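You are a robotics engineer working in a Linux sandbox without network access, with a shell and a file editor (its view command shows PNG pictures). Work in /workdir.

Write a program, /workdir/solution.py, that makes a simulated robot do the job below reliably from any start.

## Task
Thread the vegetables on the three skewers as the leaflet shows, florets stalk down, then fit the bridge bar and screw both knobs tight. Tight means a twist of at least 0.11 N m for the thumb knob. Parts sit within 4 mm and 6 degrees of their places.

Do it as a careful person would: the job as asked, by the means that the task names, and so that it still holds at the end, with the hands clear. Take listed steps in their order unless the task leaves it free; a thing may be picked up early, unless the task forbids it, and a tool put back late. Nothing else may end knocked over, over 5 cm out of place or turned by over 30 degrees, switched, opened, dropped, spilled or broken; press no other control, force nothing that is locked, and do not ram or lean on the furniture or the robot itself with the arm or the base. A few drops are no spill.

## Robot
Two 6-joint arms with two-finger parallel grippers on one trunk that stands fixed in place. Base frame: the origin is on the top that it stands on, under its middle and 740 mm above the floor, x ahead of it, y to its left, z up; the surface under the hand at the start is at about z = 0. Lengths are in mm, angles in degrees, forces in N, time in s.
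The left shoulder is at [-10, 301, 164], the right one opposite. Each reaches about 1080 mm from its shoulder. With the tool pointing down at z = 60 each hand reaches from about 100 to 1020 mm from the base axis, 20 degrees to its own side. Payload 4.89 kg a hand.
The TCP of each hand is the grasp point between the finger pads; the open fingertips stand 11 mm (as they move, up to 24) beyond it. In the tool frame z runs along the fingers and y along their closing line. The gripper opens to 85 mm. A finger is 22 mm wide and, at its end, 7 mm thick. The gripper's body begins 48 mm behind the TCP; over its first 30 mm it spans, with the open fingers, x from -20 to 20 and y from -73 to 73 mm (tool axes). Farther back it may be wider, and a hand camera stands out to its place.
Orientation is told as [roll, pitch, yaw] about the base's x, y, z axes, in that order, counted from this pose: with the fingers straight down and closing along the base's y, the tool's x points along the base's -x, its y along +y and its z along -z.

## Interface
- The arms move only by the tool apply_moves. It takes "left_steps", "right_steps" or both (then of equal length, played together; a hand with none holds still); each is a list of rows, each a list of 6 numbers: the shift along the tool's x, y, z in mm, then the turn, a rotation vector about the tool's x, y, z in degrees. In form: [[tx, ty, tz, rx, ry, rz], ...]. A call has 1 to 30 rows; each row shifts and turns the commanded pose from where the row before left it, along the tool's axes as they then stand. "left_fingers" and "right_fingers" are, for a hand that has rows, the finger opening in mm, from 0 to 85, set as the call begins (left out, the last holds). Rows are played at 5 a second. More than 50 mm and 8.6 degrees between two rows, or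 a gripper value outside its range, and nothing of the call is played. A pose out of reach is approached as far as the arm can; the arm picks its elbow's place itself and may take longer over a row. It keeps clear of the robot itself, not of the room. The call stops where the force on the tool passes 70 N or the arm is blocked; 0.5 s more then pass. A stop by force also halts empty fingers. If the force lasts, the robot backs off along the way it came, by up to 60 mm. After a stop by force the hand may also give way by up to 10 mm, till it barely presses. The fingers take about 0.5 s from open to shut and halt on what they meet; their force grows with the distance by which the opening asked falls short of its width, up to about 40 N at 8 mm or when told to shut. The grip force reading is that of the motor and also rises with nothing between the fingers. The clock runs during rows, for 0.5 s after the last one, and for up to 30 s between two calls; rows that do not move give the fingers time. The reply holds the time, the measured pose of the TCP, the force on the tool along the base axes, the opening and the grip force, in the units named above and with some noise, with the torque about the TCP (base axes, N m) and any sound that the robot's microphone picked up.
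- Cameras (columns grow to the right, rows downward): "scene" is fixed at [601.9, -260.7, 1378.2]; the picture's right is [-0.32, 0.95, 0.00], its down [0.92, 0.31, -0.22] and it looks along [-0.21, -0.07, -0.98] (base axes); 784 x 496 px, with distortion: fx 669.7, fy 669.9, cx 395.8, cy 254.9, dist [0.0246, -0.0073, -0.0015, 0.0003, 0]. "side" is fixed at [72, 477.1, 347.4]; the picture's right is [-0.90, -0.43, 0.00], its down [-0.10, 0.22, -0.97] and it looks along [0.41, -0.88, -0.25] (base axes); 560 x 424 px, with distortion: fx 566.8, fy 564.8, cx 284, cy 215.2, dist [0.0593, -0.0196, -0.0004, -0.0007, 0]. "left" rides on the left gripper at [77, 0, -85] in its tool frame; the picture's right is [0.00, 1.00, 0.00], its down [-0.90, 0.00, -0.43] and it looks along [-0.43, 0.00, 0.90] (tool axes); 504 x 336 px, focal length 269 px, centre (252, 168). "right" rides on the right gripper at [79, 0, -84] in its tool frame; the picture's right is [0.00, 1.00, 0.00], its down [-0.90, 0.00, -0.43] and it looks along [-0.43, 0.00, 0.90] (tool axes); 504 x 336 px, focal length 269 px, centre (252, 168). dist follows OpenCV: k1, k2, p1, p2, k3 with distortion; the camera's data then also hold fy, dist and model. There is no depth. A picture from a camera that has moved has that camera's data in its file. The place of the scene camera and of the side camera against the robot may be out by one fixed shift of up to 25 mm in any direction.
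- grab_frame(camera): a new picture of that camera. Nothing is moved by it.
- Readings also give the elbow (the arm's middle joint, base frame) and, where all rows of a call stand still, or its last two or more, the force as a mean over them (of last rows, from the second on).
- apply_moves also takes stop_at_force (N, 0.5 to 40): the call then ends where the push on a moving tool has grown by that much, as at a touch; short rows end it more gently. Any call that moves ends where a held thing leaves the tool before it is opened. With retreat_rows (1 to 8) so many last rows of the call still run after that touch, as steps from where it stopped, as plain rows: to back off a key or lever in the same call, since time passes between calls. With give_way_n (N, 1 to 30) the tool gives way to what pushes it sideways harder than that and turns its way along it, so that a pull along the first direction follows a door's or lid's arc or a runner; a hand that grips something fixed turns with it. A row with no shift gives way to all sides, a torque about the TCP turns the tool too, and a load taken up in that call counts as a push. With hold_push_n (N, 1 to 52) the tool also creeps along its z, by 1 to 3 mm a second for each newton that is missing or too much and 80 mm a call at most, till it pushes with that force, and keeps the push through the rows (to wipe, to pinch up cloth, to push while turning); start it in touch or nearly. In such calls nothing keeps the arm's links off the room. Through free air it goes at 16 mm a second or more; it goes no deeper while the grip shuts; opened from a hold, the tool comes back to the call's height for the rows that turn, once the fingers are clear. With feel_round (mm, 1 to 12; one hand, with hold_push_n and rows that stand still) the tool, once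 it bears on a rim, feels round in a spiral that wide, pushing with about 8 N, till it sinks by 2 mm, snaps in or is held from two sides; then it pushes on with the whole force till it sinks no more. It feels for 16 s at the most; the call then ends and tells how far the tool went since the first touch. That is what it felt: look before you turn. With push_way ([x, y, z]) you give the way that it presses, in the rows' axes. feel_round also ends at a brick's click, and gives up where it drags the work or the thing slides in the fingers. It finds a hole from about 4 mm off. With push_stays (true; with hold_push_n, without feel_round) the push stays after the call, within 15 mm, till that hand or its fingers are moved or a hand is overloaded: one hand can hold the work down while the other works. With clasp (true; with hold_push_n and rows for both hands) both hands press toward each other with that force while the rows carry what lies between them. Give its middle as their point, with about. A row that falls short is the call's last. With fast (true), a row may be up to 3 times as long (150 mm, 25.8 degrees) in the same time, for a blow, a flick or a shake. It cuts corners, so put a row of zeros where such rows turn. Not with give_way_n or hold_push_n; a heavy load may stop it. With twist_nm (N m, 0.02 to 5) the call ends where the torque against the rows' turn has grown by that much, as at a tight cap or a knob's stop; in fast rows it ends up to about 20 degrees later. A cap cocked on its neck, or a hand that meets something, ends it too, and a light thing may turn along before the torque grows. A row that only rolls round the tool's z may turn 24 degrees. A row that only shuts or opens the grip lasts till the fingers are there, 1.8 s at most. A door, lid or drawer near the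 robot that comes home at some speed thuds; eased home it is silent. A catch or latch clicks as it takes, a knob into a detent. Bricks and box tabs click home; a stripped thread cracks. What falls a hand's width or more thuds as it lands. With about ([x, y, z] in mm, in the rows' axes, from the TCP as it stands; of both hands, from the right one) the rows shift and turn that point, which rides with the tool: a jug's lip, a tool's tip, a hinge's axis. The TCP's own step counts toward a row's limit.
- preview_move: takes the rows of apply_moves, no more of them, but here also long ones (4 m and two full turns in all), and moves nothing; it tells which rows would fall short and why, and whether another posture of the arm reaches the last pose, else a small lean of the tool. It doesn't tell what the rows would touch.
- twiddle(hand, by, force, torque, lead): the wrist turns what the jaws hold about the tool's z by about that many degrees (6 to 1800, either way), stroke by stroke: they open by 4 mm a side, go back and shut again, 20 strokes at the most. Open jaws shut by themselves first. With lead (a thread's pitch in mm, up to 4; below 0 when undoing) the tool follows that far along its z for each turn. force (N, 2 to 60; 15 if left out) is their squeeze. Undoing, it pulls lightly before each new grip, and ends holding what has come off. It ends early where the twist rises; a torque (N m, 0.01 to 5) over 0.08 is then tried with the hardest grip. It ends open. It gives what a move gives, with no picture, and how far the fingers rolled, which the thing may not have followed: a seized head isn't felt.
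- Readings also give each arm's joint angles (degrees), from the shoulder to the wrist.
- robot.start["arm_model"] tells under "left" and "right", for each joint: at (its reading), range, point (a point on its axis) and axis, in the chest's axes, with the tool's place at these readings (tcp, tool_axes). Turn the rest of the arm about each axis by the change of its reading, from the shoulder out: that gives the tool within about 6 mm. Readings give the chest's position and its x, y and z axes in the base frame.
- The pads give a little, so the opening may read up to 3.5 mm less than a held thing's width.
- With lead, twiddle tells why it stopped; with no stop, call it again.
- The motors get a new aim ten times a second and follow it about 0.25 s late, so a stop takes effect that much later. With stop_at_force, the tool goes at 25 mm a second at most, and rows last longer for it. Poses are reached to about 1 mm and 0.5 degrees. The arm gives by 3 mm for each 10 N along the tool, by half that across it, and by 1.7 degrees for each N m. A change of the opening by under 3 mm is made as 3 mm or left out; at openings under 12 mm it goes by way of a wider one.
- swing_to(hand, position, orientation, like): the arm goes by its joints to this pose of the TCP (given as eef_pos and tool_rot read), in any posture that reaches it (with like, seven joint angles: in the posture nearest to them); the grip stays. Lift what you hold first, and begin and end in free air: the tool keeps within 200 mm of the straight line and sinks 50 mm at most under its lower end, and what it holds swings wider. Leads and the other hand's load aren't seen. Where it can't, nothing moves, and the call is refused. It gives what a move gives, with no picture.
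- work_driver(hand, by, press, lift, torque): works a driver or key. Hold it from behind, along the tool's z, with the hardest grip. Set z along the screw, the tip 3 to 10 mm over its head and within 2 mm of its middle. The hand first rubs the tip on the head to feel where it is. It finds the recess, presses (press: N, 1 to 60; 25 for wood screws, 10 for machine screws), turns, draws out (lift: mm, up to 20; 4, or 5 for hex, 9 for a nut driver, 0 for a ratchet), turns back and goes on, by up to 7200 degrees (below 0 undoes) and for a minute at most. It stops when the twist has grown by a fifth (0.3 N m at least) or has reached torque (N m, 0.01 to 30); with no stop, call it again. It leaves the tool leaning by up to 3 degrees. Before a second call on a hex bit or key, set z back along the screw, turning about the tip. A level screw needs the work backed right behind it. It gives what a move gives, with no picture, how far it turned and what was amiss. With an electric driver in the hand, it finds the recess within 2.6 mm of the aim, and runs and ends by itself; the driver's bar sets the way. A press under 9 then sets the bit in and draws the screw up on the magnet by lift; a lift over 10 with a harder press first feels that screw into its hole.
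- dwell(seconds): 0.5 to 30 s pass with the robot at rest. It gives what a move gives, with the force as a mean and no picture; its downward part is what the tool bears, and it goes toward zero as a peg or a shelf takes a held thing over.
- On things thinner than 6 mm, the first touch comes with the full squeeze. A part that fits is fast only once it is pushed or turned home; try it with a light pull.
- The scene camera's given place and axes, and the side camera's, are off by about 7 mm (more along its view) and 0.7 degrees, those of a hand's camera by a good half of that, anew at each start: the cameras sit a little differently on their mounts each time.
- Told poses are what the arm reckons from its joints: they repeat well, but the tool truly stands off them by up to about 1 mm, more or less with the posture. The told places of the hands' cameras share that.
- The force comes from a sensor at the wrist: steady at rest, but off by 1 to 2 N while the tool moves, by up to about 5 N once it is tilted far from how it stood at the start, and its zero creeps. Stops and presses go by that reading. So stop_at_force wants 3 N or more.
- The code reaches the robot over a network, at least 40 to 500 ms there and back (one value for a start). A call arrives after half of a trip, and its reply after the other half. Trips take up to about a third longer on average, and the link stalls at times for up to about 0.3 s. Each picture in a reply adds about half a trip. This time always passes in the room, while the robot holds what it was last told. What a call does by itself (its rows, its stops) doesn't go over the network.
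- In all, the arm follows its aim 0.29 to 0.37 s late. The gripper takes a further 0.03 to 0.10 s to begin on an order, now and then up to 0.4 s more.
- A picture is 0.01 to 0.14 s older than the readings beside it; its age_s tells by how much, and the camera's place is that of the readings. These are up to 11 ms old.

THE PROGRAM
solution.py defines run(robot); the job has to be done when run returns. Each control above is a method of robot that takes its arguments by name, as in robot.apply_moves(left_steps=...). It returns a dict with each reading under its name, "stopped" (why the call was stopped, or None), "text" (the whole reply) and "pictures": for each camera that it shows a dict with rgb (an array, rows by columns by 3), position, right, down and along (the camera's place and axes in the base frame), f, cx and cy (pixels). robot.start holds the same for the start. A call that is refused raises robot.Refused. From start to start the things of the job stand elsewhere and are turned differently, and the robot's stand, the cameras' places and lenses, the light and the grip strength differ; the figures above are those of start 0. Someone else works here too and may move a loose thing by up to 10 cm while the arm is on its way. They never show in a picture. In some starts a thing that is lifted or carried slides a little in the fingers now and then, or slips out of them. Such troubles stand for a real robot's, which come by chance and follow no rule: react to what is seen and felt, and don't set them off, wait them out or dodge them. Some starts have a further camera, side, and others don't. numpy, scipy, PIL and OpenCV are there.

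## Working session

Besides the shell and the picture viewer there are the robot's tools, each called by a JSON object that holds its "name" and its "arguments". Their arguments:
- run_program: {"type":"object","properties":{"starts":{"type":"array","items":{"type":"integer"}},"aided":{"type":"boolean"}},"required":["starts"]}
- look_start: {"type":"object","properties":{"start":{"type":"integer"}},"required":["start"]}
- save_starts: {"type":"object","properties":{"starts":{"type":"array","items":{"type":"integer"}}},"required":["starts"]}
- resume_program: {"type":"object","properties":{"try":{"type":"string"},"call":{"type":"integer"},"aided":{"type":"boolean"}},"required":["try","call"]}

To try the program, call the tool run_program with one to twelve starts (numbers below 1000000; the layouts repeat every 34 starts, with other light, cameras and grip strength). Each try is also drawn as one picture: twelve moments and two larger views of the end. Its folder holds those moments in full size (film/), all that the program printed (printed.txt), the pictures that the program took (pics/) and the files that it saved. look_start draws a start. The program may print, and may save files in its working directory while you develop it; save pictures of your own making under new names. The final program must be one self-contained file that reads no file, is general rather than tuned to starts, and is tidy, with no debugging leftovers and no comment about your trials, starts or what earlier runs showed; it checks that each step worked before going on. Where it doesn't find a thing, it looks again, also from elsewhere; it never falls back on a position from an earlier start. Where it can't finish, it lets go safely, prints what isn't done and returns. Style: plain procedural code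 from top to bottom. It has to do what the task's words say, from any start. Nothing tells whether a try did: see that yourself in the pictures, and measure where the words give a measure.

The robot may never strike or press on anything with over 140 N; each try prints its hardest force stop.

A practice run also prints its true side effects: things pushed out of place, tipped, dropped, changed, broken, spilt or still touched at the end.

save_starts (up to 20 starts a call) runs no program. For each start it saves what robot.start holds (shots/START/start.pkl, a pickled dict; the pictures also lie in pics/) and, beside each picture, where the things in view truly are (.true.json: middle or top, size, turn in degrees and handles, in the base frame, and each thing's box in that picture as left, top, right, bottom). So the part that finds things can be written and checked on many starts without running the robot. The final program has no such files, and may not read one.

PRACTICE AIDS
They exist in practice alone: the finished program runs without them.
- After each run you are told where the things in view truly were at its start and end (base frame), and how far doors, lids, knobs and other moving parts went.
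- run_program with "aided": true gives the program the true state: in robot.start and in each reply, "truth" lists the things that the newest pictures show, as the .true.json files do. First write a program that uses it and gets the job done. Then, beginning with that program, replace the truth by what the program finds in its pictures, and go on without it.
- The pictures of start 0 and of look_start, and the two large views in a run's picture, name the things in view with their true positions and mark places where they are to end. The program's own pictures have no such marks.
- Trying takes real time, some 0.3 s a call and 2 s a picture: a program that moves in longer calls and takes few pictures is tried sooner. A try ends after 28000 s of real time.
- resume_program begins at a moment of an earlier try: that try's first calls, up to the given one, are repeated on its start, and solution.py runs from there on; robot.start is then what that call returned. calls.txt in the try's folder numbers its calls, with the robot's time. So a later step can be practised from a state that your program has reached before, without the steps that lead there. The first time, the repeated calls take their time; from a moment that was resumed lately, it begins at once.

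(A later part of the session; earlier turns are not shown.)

```bash
cd /workdir; for r in runs/015_*; do echo "## $r"; grep -v '^$' $r/printed.txt | cut -c1-230; done
```

```text
## runs/015_start10
   6    4   EXTRA ['survey'] [('head pan, tilt', [-55.6, 51.7])]
   9    5   EXTRA ['survey'] [('head pan, tilt', [-55.6, 51.7])]
  12    7   EXTRA ['survey'] [('head pan, tilt', [-55.6, 51.7])]
  15   10   EXTRA ['survey'] [('head pan, tilt', [-55.6, 51.7])]
  17   11   EXTRA ['survey'] [('head pan, tilt', [-55.6, 51.7])]
  21   14   EXTRA ['survey'] [('head pan, tilt', [-55.6, 51.7])]
  24   16   EXTRA ['survey'] [('head pan, tilt', [-55.6, 51.7])]
  28   19   EXTRA ['survey'] [('head pan, tilt', [-55.6, 51.7])]
  32   21   EXTRA ['survey'] [('head pan, tilt', [-55.6, 51.7])]
  35   24   EXTRA ['survey'] [('head pan, tilt', [-55.6, 51.7])]
  38   26   EXTRA ['survey'] [('head pan, tilt', [-55.6, 51.7])]
  41   28   EXTRA ['survey'] [('head pan, tilt', [-55.6, 51.7])]
  43   29   EXTRA ['survey'] [('head pan, tilt', [-55.6, 51.7])]
  46   32   EXTRA ['survey'] [('head pan, tilt', [-55.6, 51.7])]
  51   35    EXTRA ['learn_camera'] [('head pan, tilt', [-55.6, 51.7])]
  54   37    EXTRA ['learn_camera'] [('head pan, tilt', [-55.6, 51.7])]
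  56   39    EXTRA ['learn_camera'] [('head pan, tilt', [-55.6, 51.7])]
  59   41    EXTRA ['learn_camera'] [('head pan, tilt', [-55.6, 51.7])]
  61   43    EXTRA ['learn_camera'] [('head pan, tilt', [-55.6, 51.7])]
  64   45    EXTRA ['learn_camera'] [('head pan, tilt', [-55.6, 51.7])]
  64   46    measure_stand [ 385.  -552.5   -0. ] tilt 0.0 yaw -90.0 err [0.  0.5 0. ] true tilt 0 yaw 90.0 v19
  64   46   learn_camera right True [-1.5 -2.2 -3.6] [0.4, -0.31, 0.35]
  64   47  survey True wall -939.0 leaflets [[531.0, -705.0, -279.0], [579.0, -39.0, 432.0]] parts {'corn': 4, 'courgette': 4, 'pepper': 4, 'floret': 4, 'knob': 8, 'bar': 8}
[('pepper square', [655.0, -773.0, 6.0], 0)]
candidates [(array([ 653., -771.]), np.float32(0.96)), (array([ 293., -879.]), np.float32(0.96)), (array([ 296., -726.]), np.float32(0.94)), (array([ 359., -114.]), np.float32(0.77))]
  64   47  === pepper on 0
  72   54    EXTRA ['examine'] [('head pan, tilt', [-55.6, 51.7])]
  76   57    EXTRA ['examine'] [('head pan, tilt', [-55.6, 51.7])]
  76   57    measure_part pepper [ 655.4 -771.5    6. ] tilt 0.0 yaw 81.7 score 0.86 v[20, 21] err [0.4 1.5 0. ] true tilt 0 yaw -10.0
 108  104    EXTRA ['take'] [('head pan, tilt', [-55.6, 51.7])]
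 112  106    EXTRA ['take'] [('head pan, tilt', [-55.6, 51.7])]
 113  107    EXTRA ['take'] [('head pan, tilt', [-55.6, 51.7])]
 115  109    EXTRA ['take'] [('head pan, tilt', [-55.6, 51.7])]
 117  110    EXTRA ['take'] [('head pan, tilt', [-55.6, 51.7])]
 119  111    EXTRA ['take'] [('head pan, tilt', [-55.6, 51.7])]
 121  113    EXTRA ['take'] [('head pan, tilt', [-55.6, 51.7])]
 121  113   take right ok [-0.1  0.  18.4] askew -0.1 w 40.8 6.3N F [-0.8, 0.9, -0.3]
 126  119    STOP ['sight_skewer'] [ 476.5 -682.1  254.1] w 38.4 0.1N F [-0.3, -0.2, -0.6] stopped in row 25 (right hand): the held thing left the tool; the commanded pose is now the measured one
 126  119    EXTRA ['sight_skewer'] [('head pan, tilt', [-55.6, 51.7]), ('heard', 'thud')]
 126  119   sight_skewer FAILED
 126  119   sight_skewer FAILED
 126  119   sight_skewer FAILED
 128  120    EXTRA ['look_round'] [('head pan, tilt', [-55.6, 51.7])]
 133  123    EXTRA ['look_round'] [('head pan, tilt', [-55.6, 51.7])]
 133  124    measure_stand [ 385.4 -550.7   -0. ] tilt 0.0 yaw -89.4 err [0.4 2.3 0. ] true tilt 0 yaw 90.0 v24
 133  124   look_round [([293.0, -879.0], 0.96, 0), ([296.0, -726.0], 0.94, 0), ([359.0, -114.0], 0.77, 0), ([482.0, -765.0], 0.97, 0)]
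 137  129    EXTRA ['examine'] [('head pan, tilt', [-55.6, 51.7])]
 142  132    EXTRA ['examine'] [('head pan, tilt', [-55.6, 51.7])]
 142  132    measure_part pepper [ 481.8 -763.3   14. ] tilt 0.0 yaw 90.5 score 0.92 v[25, 26] err [ 0.8  1.7 -0. ] true tilt 0 yaw -180.0
 149  140    EXTRA ['take'] [('head pan, tilt', [-55.6, 51.7])]
 153  142    EXTRA ['take'] [('head pan, tilt', [-55.6, 51.7])]
 154  143    EXTRA ['take'] [('head pan, tilt', [-55.6, 51.7])]
 156  145    EXTRA ['take'] [('head pan, tilt', [-55.6, 51.7])]
 158  147    EXTRA ['take'] [('head pan, tilt', [-55.6, 51.7])]
 158  147   take right ok [-0.2 -0.  20.6] askew 0.1 w 34.8 5.9N F [-0.6, -0.2, -0.2]
 161  150    EXTRA ['sight_skewer'] [('head pan, tilt', [-55.6, 51.7])]
 161  150    measure_hold [-0.8  0.4 20.6] askew 0.0 err [ 0.2  2.4 -0.3] true tilt 0 yaw -179.0
 161  150    measure_stand [ 386.7 -551.5   -0. ] tilt 0.0 yaw -89.7 err [1.7 1.5 0. ] true tilt 0 yaw 90.0 v28
 163  152    EXTRA ['enter'] [('head pan, tilt', [-55.6, 51.7])]
 165  154    EXTRA ['enter'] [('head pan, tilt', [-55.6, 51.7])]
 166  155    EXTRA ['enter'] [('head pan, tilt', [-55.6, 51.7])]
 169  158    EXTRA ['enter'] [('head pan, tilt', [-55.6, 51.7])]
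 173  162    down to [ 385.8 -486.    59.9] w 34.8 6.3N F [-1.1, 0.2, 0.8] 
 173  162    EXTRA ['enter'] [('head pan, tilt', [-55.6, 51.7])]
 173  162   enter True spin 180 (0.2,-0.3>0.4,-0.3 F[-0.1 -0.3  1. ])9.2
 174  163   EXTRA ['fit_part'] [('head pan, tilt', [-55.6, 51.7])]
 177  165   EXTRA ['fit_part'] [('head pan, tilt', [-55.6, 51.7])]
 177  165    is_on_skewer True v29 err [0.3 1.5 0. ] true tilt 0 yaw 180.0
 177  165    is_on_skewer True v29 err [0.3 1.5 0. ] true tilt 0 yaw 180.0
 183  169  EXTRA [] [('head pan, tilt', [-55.6, 51.7])]
Not done: courgette in layer 1 of the middle skewer, pepper in layer 1 of the right skewer, pepper in layer 2 of the left skewer, floret in layer 2 of the middle skewer, courgette in layer 2 of the right skewer, courgette in layer
real 168 s cpu 46 s
## runs/015_start17
  47   35    measure_stand [ 361.5 -140.8   -0. ] tilt 0.0 yaw -87.5 err [0.5 0.2 0. ] true tilt 0 yaw -87.0 v15
  47   35   learn_camera left True [-0.5 -0.7  4.8] [0.41, 0.12, 0.16]
  47   35  survey True wall -540.0 leaflets [[525.0, -297.0, 126.0], [579.0, 366.0, 522.0]] parts {'corn': 3, 'courgette': 4, 'pepper': 4, 'floret': 4, 'knob': 8, 'bar': 8}
[('cored floret', [596.0, -373.0, 16.0], 0)]
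candidates [(array([ 599., -375.]), np.float32(0.71)), (array([ 407., -495.]), np.float32(0.7)), (array([ 374., -300.]), np.float32(0.65)), (array([446., 240.]), np.float32(0.33))]
  47   35  === floret on 0
  58   44    measure_part floret [ 596.  -372.6   16. ] tilt 0.0 yaw -14.9 score 0.73 v[16, 17] err [-0.   0.4  0. ] true tilt 0 yaw -138.0
  71   55   take left ok [-4.9  0.  14.9] askew -29.9 w 38.4 14.4N F [-0.5, 0.9, -0.7]
  81   66    measure_hold [-4.9  0.3 15. ] askew -29.9 err [ 0.4  0.6 -0.4] true tilt 0 yaw 150.0
  81   66    measure_stand [ 361.7 -140.6    0. ] tilt 0.0 yaw -86.7 err [0.7 0.4 0. ] true tilt 0 yaw -87.0 v19
  95   79    down to [358.2 -74.9  53.5] w 38.4 14.8N F [0.6, -0.1, -0.6] 
  95   79   enter True spin 0 (-0.1,0.6>-0.3,-0.0 F[ 0.7  0.5 -0.3])8.8
  99   82    is_on_skewer True v20 err [-1.   0.3  0. ] true tilt 0 yaw 148.0
  99   82    is_on_skewer True v20 err [-1.   0.3  0. ] true tilt 0 yaw 148.0
Not done: courgette in layer 1 of the middle skewer, pepper in layer 1 of the right skewer, pepper in layer 2 of the left skewer, floret in layer 2 of the middle skewer, courgette in layer 2 of the right skewer, courgette in layer
real 84 s cpu 7 s
## runs/015_start30
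  65   45    measure_stand [ 372.  -227.5   -0. ] tilt 0.0 yaw -89.4 err [ 0.  -1.5  0. ] true tilt 0 yaw -89.0 v17
  65   45   learn_camera left True [ 2.2 -1.5 -6.8] [0.04, 0.07, 0.22]
  65   46  survey True wall -639.0 leaflets [[534.0, -456.0, -30.0], [579.0, 264.0, 522.0]] parts {'corn': 3, 'courgette': 3, 'pepper': 4, 'floret': 6, 'knob': 8, 'bar': 8}
[('pepper square', [550.0, -582.0, 6.0], 0), ('cored floret', [371.0, -365.0, 17.0], 56), ('pepper square', [603.0, -509.0, 6.0], 0)]
candidates [(array([ 593., -510.]), np.float32(0.97)), (array([ 542., -579.]), np.float32(0.94)), (array([ 200., -273.]), np.float32(0.93)), (array([359., 183.]), np.float32(0.88))]
  65   46  === pepper on 0
  91   66    measure_stand [ 372.  -226.6   -0. ] tilt 0.0 yaw -89.8 err [ 0.  -0.6  0. ] true tilt 0 yaw -89.0 v23
  91   66   learn_camera right True [-3.2  1.7 -0.3] [0.1, -0.33, -0.3]
 106   75    measure_part pepper [ 550.4 -581.8    6. ] tilt 0.0 yaw 36.0 score 0.69 v[24, 25] err [0.4 0.2 0. ] true tilt 0 yaw 126.0
 126   92   take right ok [-3.7 -0.  22.9] askew -30.0 w 34.8 8.2N F [0.1, 1.5, -0.7]
 131   98    measure_hold [-4.1  1.  22.7] askew -30.0 err [0.8 1.7 2. ] true tilt 1 yaw 0.0
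 131   98    measure_stand [ 372.1 -227.2    0. ] tilt 0.0 yaw -90.3 err [ 0.1 -1.2  0. ] true tilt 0 yaw -89.0 v27
 155  121    down to [ 371.8 -159.1   44.3] w 34.8 8.2N F [-0.7, -2.1, 1.3] 
 155  121   enter True spin 0 (-0.6,-0.1>0.1,0.2 F[ 1.7 -1.   0.9])1.0 (0.2,-1.7>-0.5,-1.6 F[ 0.7 -1.  -0.2])2.1 (-1.7,-0.9>-2.1,-0.3 F[ 2.5 -1.7  1.6])8.9
 159  124    is_on_skewer True v28 err [ 0.4 -1.2  0. ] true tilt 0 yaw 0.0
 159  124    is_on_skewer True v28 err [ 0.4 -1.2  0. ] true tilt 0 yaw 0.0
candidates [(array([ 137., -498.]), np.float32(0.87)), (array([ 476., -351.]), np.float32(0.77)), (array([ 368., -363.]), np.float32(0.66)), (array([ 494., -165.]), np.float32(0.41)), (array([374., 117.]), np.float32(0.33)), (arra
 159  124  === floret on 1
 167  132    measure_part floret [ 372.2 -363.8   15.5] tilt 52.2 yaw -176.0 score 0.77 v[29, 30] err [ 1.2  1.2 -1.5] true tilt 56 yaw -65.0
 183  144   take right ok [ 1.9 -0.  13.7] askew 52.1 w 38.9 10.5N F [-0.4, -0.5, 0.3]
 189  152    measure_hold SLID [-2.8  0.5 19.3] askew 40.7 err [ 8.5 -1.6 -1.5] true tilt 3 yaw -180.0
 189  152    measure_stand [ 375.5 -227.9    0. ] tilt 0.0 yaw -89.1 err [ 3.5 -1.9  0. ] true tilt 0 yaw -89.0 v32
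 232  192   enter False spin 180 (-0.2,-0.1>-0.2,-0.1 F[-2.8  1.5  0.1])2.8 (-0.6,-1.3>-0.6,-1.5 F[-2.4  1.7  0. ])3.1 (-1.8,0.1>-1.4,0.1 F[-2.5  1.1  0.5])2.8 (-0.6,1.2>-0.7,1.3 F[-2.5  1.6 -0.1])3.1 (0.3,1.6>0.2,1.7 F[-2.3  1.4 
 235  195    measure_hold [-3.1  0.4 19.6] askew 40.8 err [ 9.4 -1.5 -3.2] true tilt 13 yaw -178.0
 235  195    measure_stand [ 372.9 -227.2    0. ] tilt 0.0 yaw -89.0 err [ 0.9 -1.2  0. ] true tilt 0 yaw -89.0 v33
 247  207    down to [ 371.1 -226.6  133.4] w 38.9 10.8N F [1.3, 2.4, -0.3] stopped in row 3 (right hand): the force on the tool changed
 255  214    down to [ 372.2 -225.4  132.6] w 38.9 11.1N F [1.2, 2.5, -0.5] stopped in row 3 (right hand): the force on the tool changed
 262  221    down to [ 373.9 -226.3  134.3] w 38.9 11.1N F [1.4, 2.0, -0.7] stopped in row 3 (right hand): the force on the tool changed
 270  228    down to [ 374.3 -227.5  130.6] w 38.9 10.6N F [1.7, 2.0, -0.5] stopped in row 3 (right hand): the force on the tool changed
 278  235    down to [ 373.9 -228.   126.9] w 38.9 11.2N F [1.4, 2.0, -0.2] stopped in row 3 (right hand): the force on the tool changed
 278  235   enter True spin 180 (0.2,-0.3>0.0,0.1 F[-3.   1.4  0.4])4.4 (-0.7,-1.3>-0.5,-1.6 F[-2.2  1.7 -0.2])6.0 (-1.7,-1.2>-1.7,-1.1 F[-2.7  1.5  0.3])6.6 (-0.7,1.5>-0.8,1.0 F[-2.2  1.3  0. ])5.8 (-0.1,1.8>0.6,1.4 F[-2.3  1.5  
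 282  238    is_on_skewer False v34 err [27.9  1.8  4. ] true tilt 173 yaw -13.0
 286  241    measure_stand [ 373.1 -226.7   -0. ] tilt 0.0 yaw -89.5 err [ 1.1 -0.7  0. ] true tilt 0 yaw -89.0 v35
 286  241    is_on_skewer False v35 err [28.1  2.3  4. ] true tilt 173 yaw -13.0
 293  245    measure_stand [ 372.1 -225.6   -0. ] tilt 0.0 yaw -89.4 err [0.1 0.4 0. ] true tilt 0 yaw -89.0 v37
 293  246   look_round [([137.0, -498.0], 0.87, 0), ([476.0, -351.0], 0.77, 0), ([374.0, 117.0], 0.33, 0), ([230.0, 105.0], 0.27, 0), ([344.0, -228.0], 0.34, 0)]
 302  254    measure_part floret [ 345.2 -228.4   27.6] tilt 174.1 yaw -3.9 score 0.68 v[38, 39] err [ 0.2  0.6 -0.4] true tilt 173 yaw -13.0
 318  266   take right ok [ 1.8 -0.  11. ] askew -163.2 w 38.3 7.9N F [1.0, 0.7, -0.2]
 334  282   put_down [439.9 114.6  92.8]
 340  286    measure_stand FAILED v42
 340  286   look_round [([137.0, -498.0], 0.87, 0), ([476.0, -351.0], 0.77, 0), ([374.0, 117.0], 0.33, 0), ([230.0, 105.0], 0.27, 0), ([434.0, 105.0], 0.58, 0), ([494.0, -165.0], 0.32, 0)]
 350  295    measure_part floret [435.5 106.5  16.2] tilt 54.0 yaw 97.6 score 0.81 v[43, 44] err [ 0.5 -0.5 -0.8] true tilt 56 yaw 55.0
 365  310   take right ok [-3.8  0.  14.8] askew 23.9 w 38.9 10.5N F [-1.0, -1.1, 0.0]
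 368  314    measure_hold SLID [-8.   0.6 22.3] askew 25.3 err [ 8.5  2.  -5. ] true tilt 3 yaw 26.0
 368  314    measure_stand [ 369.4 -227.     0. ] tilt 0.0 yaw -90.4 err [-0.6  0.   0. ] true tilt 0 yaw -89.0 v46
 376  321    down to [ 369.7 -226.7  132.5] w 38.9 10.3N F [0.4, 1.7, 0.1] stopped in row 3 (right hand): the force on the tool changed
 384  328    down to [ 368.  -226.5  130. ] w 38.9 10.7N F [0.5, 1.1, -0.2] stopped in row 3 (right hand): the force on the tool changed
 392  335    down to [ 369.1 -225.8  126.6] w 38.9 11.1N F [1.0, 1.4, 0.4] stopped in row 3 (right hand): the force on the tool changed
 392  335   enter True spin 165 (-0.0,0.1>-0.3,0.0 F[-1.3  0.4  1. ])7.0 (-0.2,-2.0>-0.4,-1.5 F[-1.3  0.8  1.2])9.1 (-1.7,-1.2>-1.1,-0.9 F[-1.4  1.2  0.1])9.5
 395  338    is_on_skewer False v47 err [-24.6  39.    7. ] true tilt 56 yaw -104.0
 400  341    measure_stand [ 369.4 -226.6   -0. ] tilt 0.0 yaw -89.5 err [-0.6  0.4  0. ] true tilt 0 yaw -89.0 v48
 400  341    is_on_skewer False v48 err [-24.6  39.4   7. ] true tilt 56 yaw -104.0
 407  345    measure_stand [ 369.6 -227.    -0. ] tilt 0.0 yaw -89.6 err [-0.4 -0.   0. ] true tilt 0 yaw -89.0 v50
 407  345   look_round [([137.0, -498.0], 0.87, 0), ([476.0, -351.0], 0.77, 0), ([374.0, 117.0], 0.33, 0), ([230.0, 105.0], 0.27, 0), ([395.0, -264.0], 0.7, 0), ([461.0, -189.0], 0.43, 0), ([467.0, -243.0], 0.39, 0)]
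 415  353    measure_part floret [ 395.4 -265.7   23.4] tilt 62.9 yaw 18.1 score 0.68 v[51, 52] err [ 1.4  0.3 -1.6] true tilt 56 yaw -104.0
 426  362    STOP ['take'] [ 404.3 -268.5   41.9] w 53.9 0.1N F [-0.5, -1.9, 1.3] stopped in row 5 (right hand): the force on the tool changed by as much as was asked; the commanded pose now lies on the row's line, as far 
 434  372   take right ok [-2.  -0.  24.1] askew 49.0 w 38.0 7.7N F [-0.5, -1.9, 0.7]
 439  378    measure_hold [-2.   0.5 24.1] askew 49.0 err [-1.6  3.1 -0.1] true tilt 8 yaw -27.0
 439  378    measure_stand [ 368.7 -229.1    0. ] tilt 0.0 yaw -89.6 err [ 1.7 -2.1  0. ] true tilt 0 yaw -90.0 v54
 480  419   enter False spin 195 (0.3,-0.5>0.2,-0.0 F[-2.9  1.6 -0.2])1.3 (-1.5,-1.5>-0.9,-1.3 F[-3.2  1.9 -0.1])1.8 (-1.1,-0.0>-1.8,-0.5 F[-3.   2.  -0.2])1.8 (-0.8,1.2>-0.7,1.1 F[-3.1  2.  -0.2])1.8 (-0.0,1.0>0.7,1.3 F[-2.6  1.7
 483  423    measure_hold [-2.4  1.3 24.5] askew 49.0 err [-0.2  3.  -1.7] true tilt 3 yaw -26.0
 483  423    measure_stand [ 369.  -229.3    0. ] tilt 0.0 yaw -89.3 err [ 2.  -2.3  0. ] true tilt 0 yaw -90.0 v55
 508  450    down to [ 368.6 -226.5   31.6] w 37.7 7.4N F [2.1, 2.6, -0.6] 
 508  450   enter True spin 195 (-0.3,0.1>-0.1,0.2 F[-3.2  2.  -0.7])3.2 (-1.1,-1.4>-0.5,-1.4 F[-3.1  2.  -0.4])3.4 (-1.8,0.3>-1.9,-0.7 F[-3.1  1.6 -0.5])5.7
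 513  454    is_on_skewer True v56 err [ 3.  -1.3  0. ] true tilt 0 yaw -24.0
 513  454    is_on_skewer True v56 err [ 3.  -1.3  0. ] true tilt 0 yaw -24.0
candidates [(array([ 593., -510.]), np.float32(0.97)), (array([ 200., -273.]), np.float32(0.93)), (array([359., 183.]), np.float32(0.88))]
 513  454  === pepper on 2
 533  468    measure_part pepper [ 603.6 -509.1    6. ] tilt 0.0 yaw 88.5 score 0.84 v[57, 58] err [ 0.6 -0.1 -0. ] true tilt 0 yaw 89.0
 550  483     STOP ['drag'] [ 589.6 -508.6   31.8] w 0.0 18.5N F [2.6, 3.5, 1.2] stopped in row 15 (right hand): the force on the tool changed by as much as was asked; the commanded pose now lies on the row's line, as far
 555  488    drag right to [ 581.1 -548.1    6. ]
 555  488   take right FAILED [ 581.1 -548.1    6. ] tilt 0.0 yaw 88.5 w 0.0 18.2N F [2.3, 3.4, -0.9]
 563  493    measure_stand FAILED v60
 563  493   look_round [([581.0, -548.0], 0.97, 1), ([200.0, -273.0], 0.93, 0), ([359.0, 183.0], 0.88, 0)]
 574  503    measure_part pepper [ 582.8 -544.1    6. ] tilt 0.0 yaw -90.7 score 0.80 v[61, 62] err [ 0.8  0.9 -0. ] true tilt 0 yaw 90.0
 598  522   take right FAILED [ 583.  -544.1    6. ] tilt 0.0 yaw -90.7 w 58.3 0.0N F [0.0, 1.6, -0.5]
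 610  529    measure_stand FAILED v65
 610  529   look_round [([583.0, -544.0], 0.97, 2), ([200.0, -273.0], 0.93, 0), ([359.0, 183.0], 0.88, 0)]
 627  551    measure_part pepper [ 583.1 -545.7    6. ] tilt 0.0 yaw 5.1 score 0.90 v[66, 67] err [ 0.1  0.3 -0. ] true tilt 0 yaw 96.0
 643  564     STOP ['drag'] [ 575.6 -540.6   34.4] w 0.0 24.1N F [1.9, 3.0, 0.6] stopped in row 14 (right hand): the force on the tool changed by as much as was asked; the commanded pose now lies on the row's line, as far
 650  572    drag right to [ 513.8 -505.7    6. ]
 650  572   take right FAILED [ 513.8 -505.7    6. ] tilt 0.0 yaw 5.1 w 0.0 24.5N F [2.2, 2.3, -0.4]
 659  578    measure_stand [ 367.8 -226.1   -0. ] tilt 0.0 yaw -90.0 err [0.8 0.9 0. ] true tilt 0 yaw -90.0 v69
 659  578   look_round [([514.0, -506.0], 0.97, 3), ([200.0, -273.0], 0.93, 0), ([359.0, 183.0], 0.88, 0)]
 671  588    measure_part pepper [ 519.1 -507.5    6. ] tilt 0.0 yaw 95.0 score 0.74 v[70, 71] err [ 0.1  0.5 -0. ] true tilt 0 yaw 95.0
 689  602   take right ok [ 3.8  0.  22.3] askew 30.3 w 34.8 7.1N F [1.2, 1.2, -0.4]
 693  606    measure_hold SLID [ 0.5  0.5 30. ] askew 29.6 err [-0.2  5.6 -5.2] true tilt 0 yaw -180.0
 693  606    measure_stand [ 368.2 -227.7   -0. ] tilt 0.0 yaw -91.0 err [ 1.2 -0.7  0. ] true tilt 0 yaw -90.0 v73
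 706  619    down to [ 367.5 -294.4   38.9] w 34.8 6.8N F [1.1, -1.6, 1.2] 
 706  619   enter True spin 270 (-0.5,-0.7>0.5,0.2 F[1.5 1.  1.2])5.1
 710  623    is_on_skewer True v74 err [ -0.9   8.3 -12. ] true tilt 90 yaw 180.0
 710  623    is_on_skewer True v74 err [ -0.9   8.3 -12. ] true tilt 90 yaw 180.0
Not done: pepper in layer 2 of the left skewer, floret in layer 2 of the middle skewer, courgette in layer 2 of the right skewer, courgette in layer 3 of the left skewer, corn in layer 3 of the middle skewer, floret in layer 3 of 
real 625 s cpu 79 s
```

```bash
cd /workdir && ls . src w runs && wc -l src/*.py && cat w/build.sh && cat src/a_head.py src/b_arm.py
```

```text
.:
__pycache__
pics
runs
shots
solution.py
src
start0
w

runs:
003_start12
004_start12
005_start0
006_start20
006_start3
006_start6
007_start12
008_start12
009_start6
010_start12
011_start12
012_start12
013_start12
014_start12
015_start10
015_start17
015_start30

src:
a_head.py
b_arm.py
c_view.py
d_calib.py
e_fit.py
f_find.py
g_survey.py
h_grasp.py
i_thread.py
j_job.py

w:
a.png
b.png
build.sh
c.png
cal_006_start20.pkl
cal_006_start3.pkl
cal_006_start6.pkl
cam.py
d.png
dev_base.py
dev_data.py
dev_grip.py
dev_phys.py
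ds.py
ed.py
kin0.py
lib0.py
mont.py
plan2.txt
src_v1
stat.py
t1.py
t2.py
t3.py
t_cal.py
t_cal2.py
t_plan.py
t_plan2.py
truth.py
x_hard.py
x_torque.py
z_dev.py
   80 src/a_head.py
  322 src/b_arm.py
  162 src/c_view.py
   62 src/d_calib.py
  110 src/e_fit.py
  175 src/f_find.py
   86 src/g_survey.py
  254 src/h_grasp.py
  151 src/i_thread.py
   93 src/j_job.py
 1495 total
cd /workdir; if [ "$1" = final ]; then cat src/[a-y]_*.py > solution.py; else cat src/[a-y]_*.py w/z_dev.py $1 > solution.py; fi; python -m py_compile solution.py && wc -l solution.py
"""Thread the vegetables on the three skewers, fit the bridge bar and screw both knobs tight.

Lengths are in mm, angles in degrees. A pose is a 4 x 4 matrix in the base frame. A part's own
frame lies in its middle, with z along its hole.
"""
import itertools

import cv2
import numpy as np
from scipy import ndimage, optimize
from scipy.sparse import csgraph
from scipy.spatial.transform import Rotation

UP = np.array([0.0, 0.0, 1.0])
TOOL_DOWN = np.diag([-1.0, 1.0, -1.0])

# The leaflet's steps 2 to 5, each from the reader's left to the right.
LAYERS = [("corn", "courgette", "pepper"),
          ("pepper", "floret", "courgette"),
          ("courgette", "corn", "floret"),
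          ("floret", "pepper", "corn")]

SKEWERS = ("left", "middle", "right")

HEIGHT = {"corn": 22.0, "courgette": 20.0, "pepper": 12.0, "floret": 32.0, "knob": 17.0, "bar": 10.0}
WIDTH = {"corn": 43.0, "courgette": 40.0, "pepper": 36.0, "floret": 41.0, "knob": 27.0, "bar": 22.0}
BAR_LENGTH = 164.0
SKEWER_PITCH = 66.0
SKEWER_TOP = 124.0
COLLAR_TOP = 16.0
BOARD_TOP = 8.0
TRAY_FLOOR = 4.0


# ---------------------------------------------------------------- poses

def unit(v):
    return v / np.maximum(np.linalg.norm(v, axis=-1, keepdims=True), 1e-9)


def make_pose(place, axes=np.eye(3)):
    place, axes = np.asarray(place, float), np.asarray(axes, float)
    pose = np.zeros(np.broadcast_shapes(place.shape[:-1], axes.shape[:-2]) + (4, 4))
    pose[..., :3, :3], pose[..., :3, 3], pose[..., 3, 3] = axes, place, 1.0
    return pose


def turn(vector):
    return Rotation.from_rotvec(vector, degrees=True).as_matrix()


def turn_between(axes, other):
    return Rotation.from_matrix(axes.T @ other).as_rotvec(degrees=True)


def shifted(pose, by):
    return make_pose(pose[..., :3, 3] + by, pose[..., :3, :3])


def carry(pose, points):
    return points @ np.swapaxes(pose[..., :3, :3], -1, -2) + pose[..., None, :3, 3]


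def tool_axes(roll, pitch, yaw):
    return Rotation.from_euler("xyz", [roll, pitch, yaw], degrees=True).as_matrix() @ TOOL_DOWN


def distance(pose, other):
    """How far apart two poses are, seen from above."""
    return np.linalg.norm(pose[:2, 3] - other[:2, 3])


def heading(pose):
    return np.degrees(np.arctan2(pose[1, 0], pose[0, 0]))


def tilt(pose):
    return np.degrees(np.arccos(np.clip(pose[..., 2, 2], -1, 1)))


# ---------------------------------------------------------------- the arms and what they must keep clear of

SIDE = {"left": -1, "right": 1}
OTHER = {"left": "right", "right": "left"}
UPPER_ARM, FOREARM, WRIST_OFFSET, WRIST_LINK, TOOL_LENGTH = 425.0, 392.0, 134.0, 100.0, 242.0
JOINT_LOW = np.array([-165.0, -90.0, 16.0, -60.0, 22.0, -171.0])
JOINT_HIGH = np.array([165.0, 108.0, 161.0, 265.0, 158.0, 171.0])
JOINT_SWEEP = np.array([10.0, 10.0, 8.0, 5.0, 4.0, 1.5])
PARKED = {"left": np.array([-15.0, -15.0, 95.0, 80.0, 90.0, 0.0]),
          "right": np.array([75.0, 0.0, 40.0, 40.0, 90.0, 0.0])}
PALM = -48.0
MAST = [((0, 0, 0), (0, 0, 90), 50), ((65, 0, 112), (-115, 0, 112), 40), ((5, 0, 115), (-250, 0, 1050), 30)]


def fingertip(opening):
    """How far the fingertips stand beyond the TCP."""
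    return np.sqrt(57.5 ** 2 - (opening / 2 - 5.5) ** 2) - 33.0


def arm_links(cell, hand, joints):
    """The tool's poses, and the links as (end, end, radius), for rows of joint angles."""
    q, side = np.radians(np.atleast_2d(joints)), SIDE[hand]
    swing = side * q[:, 0]
    ahead = np.stack([np.cos(swing), np.sin(swing), 0 * swing], 1)
    across = side * np.cross(UP, ahead)
    pitch = q[:, 1] + q[:, 2] - q[:, 3]
    upper, fore, link = [np.sin(a)[:, None] * ahead + np.cos(a)[:, None] * UP
                         for a in (q[:, 1], q[:, 1] + q[:, 2], pitch + np.pi / 2)]
    shoulder = cell["shoulder"][hand] + 0 * ahead
    elbow = shoulder + UPPER_ARM * upper
    wrist1 = elbow + FOREARM * fore
    wrist2 = wrist1 + WRIST_OFFSET * across
    wrist3 = wrist2 + WRIST_LINK * link
    bend = np.stack([pitch, -side * (q[:, 4] - np.pi / 2), -side * q[:, 5]], 1)
    axes = (Rotation.from_rotvec(swing[:, None] * UP) * Rotation.from_euler("YXZ", bend)).as_matrix() @ TOOL_DOWN
    along = axes[:, :, 2]
    links = [(shoulder - 130 * UP, shoulder + 30 * UP, 64), (shoulder, shoulder + 168 * across, 64),
             (shoulder + 138 * across, elbow + 138 * across, 54), (elbow + 168 * across, elbow + 10 * across, 64),
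             (elbow + 7 * across, wrist1 + 7 * across, 43), (wrist1 - 28 * across, wrist2, 43),
             (wrist2 - 33 * link, wrist3, 43), (wrist3 - 33 * along, wrist3 + 125 * along, 42)]
    return make_pose(wrist3 + TOOL_LENGTH * along, axes), links


def solve_joints(cell, hand, poses):
    """Joint angles for these tool poses, and which of the poses are in reach."""
    poses, side = np.reshape(poses, (-1, 4, 4)), SIDE[hand]
    wrist = poses[:, :3, 3] - TOOL_LENGTH * poses[:, :3, 2] - cell["shoulder"][hand]
    out = np.sqrt(np.maximum(wrist[:, 0] ** 2 + wrist[:, 1] ** 2 - WRIST_OFFSET ** 2, 0))
    swing = np.arctan2(wrist[:, 1], wrist[:, 0]) - side * np.arctan2(WRIST_OFFSET, out)
    m = Rotation.from_rotvec(-swing[:, None] * UP).as_matrix() @ poses[:, :3, :3] @ TOOL_DOWN
    pitch = np.arctan2(m[:, 0, 2], m[:, 2, 2])
    r, z = out - WRIST_LINK * np.cos(pitch), wrist[:, 2] + WRIST_LINK * np.sin(pitch)
    elbow = np.arccos(np.clip((r * r + z * z - UPPER_ARM ** 2 - FOREARM ** 2) / (2 * UPPER_ARM * FOREARM), -1, 1))
    lift = np.arctan2(r, z) - np.arctan2(FOREARM * np.sin(elbow), UPPER_ARM + FOREARM * np.cos(elbow))
    q = np.degrees(np.stack([side * swing, lift, elbow, lift + elbow - pitch,
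                             np.pi / 2 + side * np.arcsin(np.clip(m[:, 1, 2], -1, 1)),
                             -side * np.arctan2(m[:, 1, 0], m[:, 1, 1])], 1))
    return q, (out > 70) & np.all((q >= JOINT_LOW) & (q <= JOINT_HIGH), axis=1)


def hand_balls(opening):
    """Balls (x, y, z, radius) in the tool frame that cover the gripper; the fingers' come first."""
    y, tip = opening / 2, fingertip(opening)
    balls = [(x, s * (y + 6), tip - back, 6.5) for s in (-1, 1) for x in (-5, 5) for back in (6.5, 17, 28)]
    for s in (-1, 1):
        balls += [(0, s * (y + 9), tip - 44, 15), (0, s * (y + 22), tip - 52, 14), (0, s * 55, -82, 17),
                  (0, s * (y + 77) / 2, (tip - 134) / 2, 15), (0, s * (y + 20) / 2, (tip - 128) / 2, 21),
                  (0, s * 20, -76, 27), (-42, s * 9, -92, 18), (-42, s * 9, -112, 18)]
    return np.array(balls + [(81, 0, -99, 23), (52, 0, -114, 14)], float)


def load_balls(kind, grip):
    """Balls in the tool frame that cover a held part."""
    if kind == "bar":
        middles, radius = [(x, 0, 0) for x in np.linspace(-72, 72, 9)], 13.0
    else:
        radius = min(HEIGHT[kind], 20.0) / 2 + 1
        ring = WIDTH[kind] / 2 - radius + 2
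        middles = [(ring * np.cos(a), ring * np.sin(a), z) for a in np.arange(8) * np.pi / 4
                   for z in {radius - 1 - HEIGHT[kind] / 2, HEIGHT[kind] / 2 - radius + 1}]
    return np.c_[carry(grip, np.array(middles, float)), np.full(len(middles), radius)]


def rod_distance(points, end, other_end):
    along = np.asarray(other_end, float) - end
    offset = points - end
    share = np.clip(np.sum(offset * along, -1) / np.maximum(np.sum(along * along, -1), 1e-9), 0, 1)
    return np.linalg.norm(offset - share[..., None] * along, axis=-1)


def skewer_foot(stand, index):
    return carry(stand, np.array([[(index - 1) * SKEWER_PITCH, 0.0, 0.0]]))[0]


def stack_top(cell, index):
    return COLLAR_TOP + sum(HEIGHT[kind] for kind in cell["stacks"][index])


def room_distance(cell, points):
    """Distance from the walls, from the standing leaflets and from the mast."""
    x, y, z = np.moveaxis(points, -1, 0)
    gap = np.minimum(cell["far_wall"] - x, y - cell["side_wall"])
    for front, low, high in cell["leaflets"]:
        beside = np.maximum(low - y, y - high)
        before = np.maximum((front - x) * 0.89 + z * 0.45, np.maximum(z - 270, front - x))
        under = np.minimum(np.minimum(-before - 10, z - 6), beside + 45)
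        gap = np.minimum(gap, np.hypot(np.maximum(np.maximum(before, under), 0), np.maximum(beside, 0)))
    for end, other_end, radius in MAST:
        gap = np.minimum(gap, rod_distance(points, np.array(end), other_end) - radius)
    return gap


def stand_distance(cell, points, spare=None):
    """Distance from the stand and from what is threaded on it, but for the skewer that is worked on."""
    if cell["stand"] is None:
        return np.full(points.shape[:-1], np.inf)
    x, y, z = np.moveaxis((points - cell["stand"][:3, 3]) @ cell["stand"][:3, :3], -1, 0)
    outside = np.maximum(abs(x) - 101, abs(y) - 46)
    gap = np.hypot(outside, np.maximum(z - 10, 0)) - 4
    gap = np.where(outside < 0, np.minimum(gap, z - TRAY_FLOOR), gap)
    for index, stack in enumerate(cell["stacks"]):
        if index != spare:
            off = np.hypot(x - (index - 1) * SKEWER_PITCH, y)
            skewer = (14.0, SKEWER_TOP + 8) if cell["bar_on"] else (3.5, SKEWER_TOP)
            for radius, height in (skewer, (23.0 if stack else 12.0, stack_top(cell, index))):
                gap = np.minimum(gap, np.hypot(np.maximum(off - radius, 0), np.maximum(z - height, 0)))
    return gap


def clearance(cell, hand, joints, opening, load=None, spare=None, floor=0.0):
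    """For each row of joint angles, the least room that is left beyond the usual margins."""
    pose, links = arm_links(cell, hand, joints)
    balls = hand_balls(opening) if load is None else np.vstack([hand_balls(opening), load])
    points, radii = [carry(pose, balls[:, :3])], [balls[:, 3]]
    for (end, other_end, radius), count in zip(links[:0:-1], (6, 5, 6, 10, 5, 10, 4)):
        points.append(end[:, None] + np.linspace(0, 1, count)[:, None] * (other_end - end)[:, None])
        radii.append(np.full(count, radius + 5.0))
    points, radii = np.concatenate(points, 1), np.concatenate(radii)
    gap = np.minimum(room_distance(cell, points) - 6, stand_distance(cell, points, spare) - 2)
    gap = np.minimum(gap, points[..., 2] - floor)
    other_pose, other_links = arm_links(cell, OTHER[hand], joints_of(cell, OTHER[hand]))
    hand_rod = (other_pose[:, :3, 3] - 30 * other_pose[:, :3, 2], other_pose[:, :3, 3] - 90 * other_pose[:, :3, 2], 95)
    for end, other_end, radius in other_links + [hand_rod]:
        gap = np.minimum(gap, rod_distance(points, end[0], other_end[0]) - radius - 6)
    for count, own in ((len(balls) + 11, links[:3]), (len(balls), links[3:6])):
        for end, other_end, radius in own:
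            near = rod_distance(points[:, :count], end[:, None], other_end[:, None]) - radius - 4
            gap[:, :count] = np.minimum(gap[:, :count], near)
    for shoulder in cell["shoulder"].values():
        off = np.linalg.norm(points[..., :2] - shoulder[:2], axis=-1)
        gap = np.minimum(gap, np.hypot(np.maximum(off - 80, 0), np.maximum(points[..., 2] - 30, 0)))
    return np.min(gap - radii, axis=1)


def joint_line(start, end, step=12.0):
    count = max(1, int(np.ceil(np.linalg.norm((end - start) * JOINT_SWEEP) / step)))
    return start + np.linspace(0, 1, count + 1)[:, None] * (end - start)


def find_path(cell, hand, goal, opening, load=None):
    """Postures that lead from where the arm is to the goal through free air, or None."""
    start = joints_of(cell, hand)
    ends = np.array([start, goal])
    end_room = clearance(cell, hand, ends, opening, load, floor=50.0)

    def free(a, b):
        line = joint_line(a, b)
        away = np.linalg.norm((line[:, None] - ends) * JOINT_SWEEP, axis=2)
        wanted = np.minimum(14.0, np.min(end_room - 1.5 + 0.04 * away, axis=1))
        wrist = arm_links(cell, hand, line)[1][7][0] - cell["shoulder"][hand]
        if np.any(np.hypot(wrist[:, 0], wrist[:, 1]) < 1.1 * WRIST_OFFSET):
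            return False
        return bool(np.all(clearance(cell, hand, line, opening, load, floor=50.0) >= wanted))

    if free(start, goal):
        return [start, goal]
    dice = np.random.default_rng(0)
    poses = arm_links(cell, hand, ends)[0]
    raised, reached = solve_joints(cell, hand, [shifted(poses, [-back, 0, up]) for up in (40, 90, 160) for back in (0, 60)])
    nodes = np.vstack([ends, raised[reached]])
    blocked = set()
    for spread in (0.3, 0.7, 1.2, 1.8):
        extra = start + dice.random((300, 6)) * (goal - start) + spread * dice.normal(size=(300, 6)) * [25, 25, 25, 25, 15, 30]
        extra[:, 3] = extra[:, 1] + extra[:, 2] - spread * dice.normal(size=300) * 20
        extra = extra[np.all((extra > JOINT_LOW) & (extra < JOINT_HIGH), axis=1)]
        nodes = np.vstack([nodes, extra[clearance(cell, hand, extra, opening, load, floor=50.0) > 17][:40]])
        cost = np.linalg.norm((nodes[:, None] - nodes) * JOINT_SWEEP, axis=2) + 60
        checked = set()
        for _ in range(400):
            for a, b in blocked:
                cost[a, b] = cost[b, a] = 0
            before = csgraph.dijkstra(cost, indices=1, return_predecessors=True)[1]
            if before[0] < 0:
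                break
            chain = [0]
            while chain[-1] != 1:
                chain.append(before[chain[-1]])
            for edge in zip(chain, chain[1:]):
                if edge not in checked and not free(nodes[edge[0]], nodes[edge[1]]):
                    blocked.add(edge)
                    break
                checked.add(edge)
            else:
                return list(nodes[chain])
    return None


def straight_line(start, end, step=45.0):
    spin = turn_between(start[:3, :3], end[:3, :3])
    shift = end[:3, 3] - start[:3, 3]
    count = max(1, int(np.ceil(max(np.linalg.norm(shift) / step, np.linalg.norm(spin) / 8.5))))
    share = np.arange(1, count + 1)[:, None] / count
    return make_pose(start[:3, 3] + share * shift, start[:3, :3] @ turn(share * spin))


# ---------------------------------------------------------------- moving

STILL = [0.0] * 6


def joints_of(cell, hand):
    return np.delete(cell["reading"][hand + "_joint angles"], 2).astype(float)


def as_if_parked(cell, hand):
    return dict(cell, reading=dict(cell["reading"], **{hand + "_joint angles": np.insert(PARKED[hand], 2, 0)}))


def feasible(cell, hand, poses, opening, load=None, spare=None, floor=0.0):
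    """The room that is left at each of these tool poses; far below 0 where one is out of reach."""
    joints, reached = solve_joints(cell, hand, poses)
    room = np.full(len(joints), -999.0)
    if reached.any():
        room[reached] = clearance(cell, hand, joints[reached], opening, load, spare, floor)
    return room.reshape(np.shape(poses)[:-2])


def pose_of(cell, hand):
    return make_pose(cell["reading"][hand + "_eef_pos"], tool_axes(*cell["reading"][hand + "_tool_rot"]))


def opening_of(cell, hand):
    return cell["reading"][hand + "_gripper_width"]


def rows_along(start, poses):
    steps = np.linalg.inv(np.concatenate([[start], poses[:-1]])) @ poses
    return np.c_[steps[:, :3, 3], Rotation.from_matrix(steps[:, :3, :3]).as_rotvec(degrees=True)].tolist()


def play(cell, hand, rows, fingers=None, **options):
    """Plays the rows. Returns why they were stopped, or None."""
    if fingers is not None:
        options[hand + "_fingers"] = float(np.clip(fingers, 0, 85))
    for first in range(0, len(rows), 30):
        try:
            cell["reading"] = cell["robot"].apply_moves(**{hand + "_steps": rows[first:first + 30]}, **options)
        except cell["robot"].Refused as refusal:
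            return str(refusal)
        if cell["reading"]["stopped"]:
            break
    return cell["reading"]["stopped"]


def force_on(cell, hand):
    return np.array(cell["reading"][hand + "_wrist_force"])


def set_fingers(cell, hand, opening):
    play(cell, hand, [STILL] * 3, opening)


def move_straight(cell, hand, pose, step=45.0, **options):
    start = pose_of(cell, hand)
    return play(cell, hand, rows_along(start, straight_line(start, pose, step)) + [STILL] * 2, **options)


def lift(cell, hand, by, step=20.0):
    return move_straight(cell, hand, shifted(pose_of(cell, hand), by), step)


def path_poses(cell, hand, path):
    """The tool's poses along a chain of postures, each at most a row's length from the last."""
    fine = arm_links(cell, hand, np.vstack([joint_line(a, b, 1.5) for a, b in zip(path, path[1:])]))[0]
    steps = np.array(rows_along(fine[0], fine))
    length = np.cumsum(np.maximum(np.linalg.norm(steps[:, :3], axis=1) / 44, np.linalg.norm(steps[:, 3:], axis=1) / 7.4))
    marks = np.linspace(0, length[-1], max(1, int(np.ceil(length[-1]))) + 1)[1:]
    poses = [pose_of(cell, hand)]
    for pose in fine[np.minimum(np.searchsorted(length, marks), len(fine) - 1)]:
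        poses += list(straight_line(poses[-1], pose, 49.0))
    return np.array(poses[1:])


def robot_agrees(cell, hand, poses):
    """Asks the robot whether it can go through these poses without meeting itself."""
    keep = np.unique(np.linspace(0, len(poses) - 1, min(len(poses), 30)).round().astype(int))
    try:
        reply = cell["robot"].preview_move(**{hand + "_steps": rows_along(pose_of(cell, hand), poses[keep])})
    except cell["robot"].Refused:
        return True
    return "fall short" not in reply["text"]


def travel(cell, hand, goal, fingers=None, load=None, onward=None):
    """Takes the tool through free air to a pose. Returns whether it got there."""
    joints, reached = solve_joints(cell, hand, goal)
    path = find_path(cell, hand, joints[0], max(opening_of(cell, hand), fingers or 0), load) if reached[0] else None
    if path is None:
        return False
    poses = path_poses(cell, hand, path)
    if not robot_agrees(cell, hand, poses if onward is None else np.concatenate([poses, onward])):
        return False
    stopped = play(cell, hand, rows_along(pose_of(cell, hand), poses) + [STILL] * 2, fingers)
    return not stopped and np.linalg.norm(pose_of(cell, hand)[:3, 3] - goal[:3, 3]) < 8


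def park(cell, hand):
    if np.abs(joints_of(cell, hand) - PARKED[hand]).max() < 4:
        return True
    return travel(cell, hand, arm_links(cell, hand, PARKED[hand])[0][0])
```

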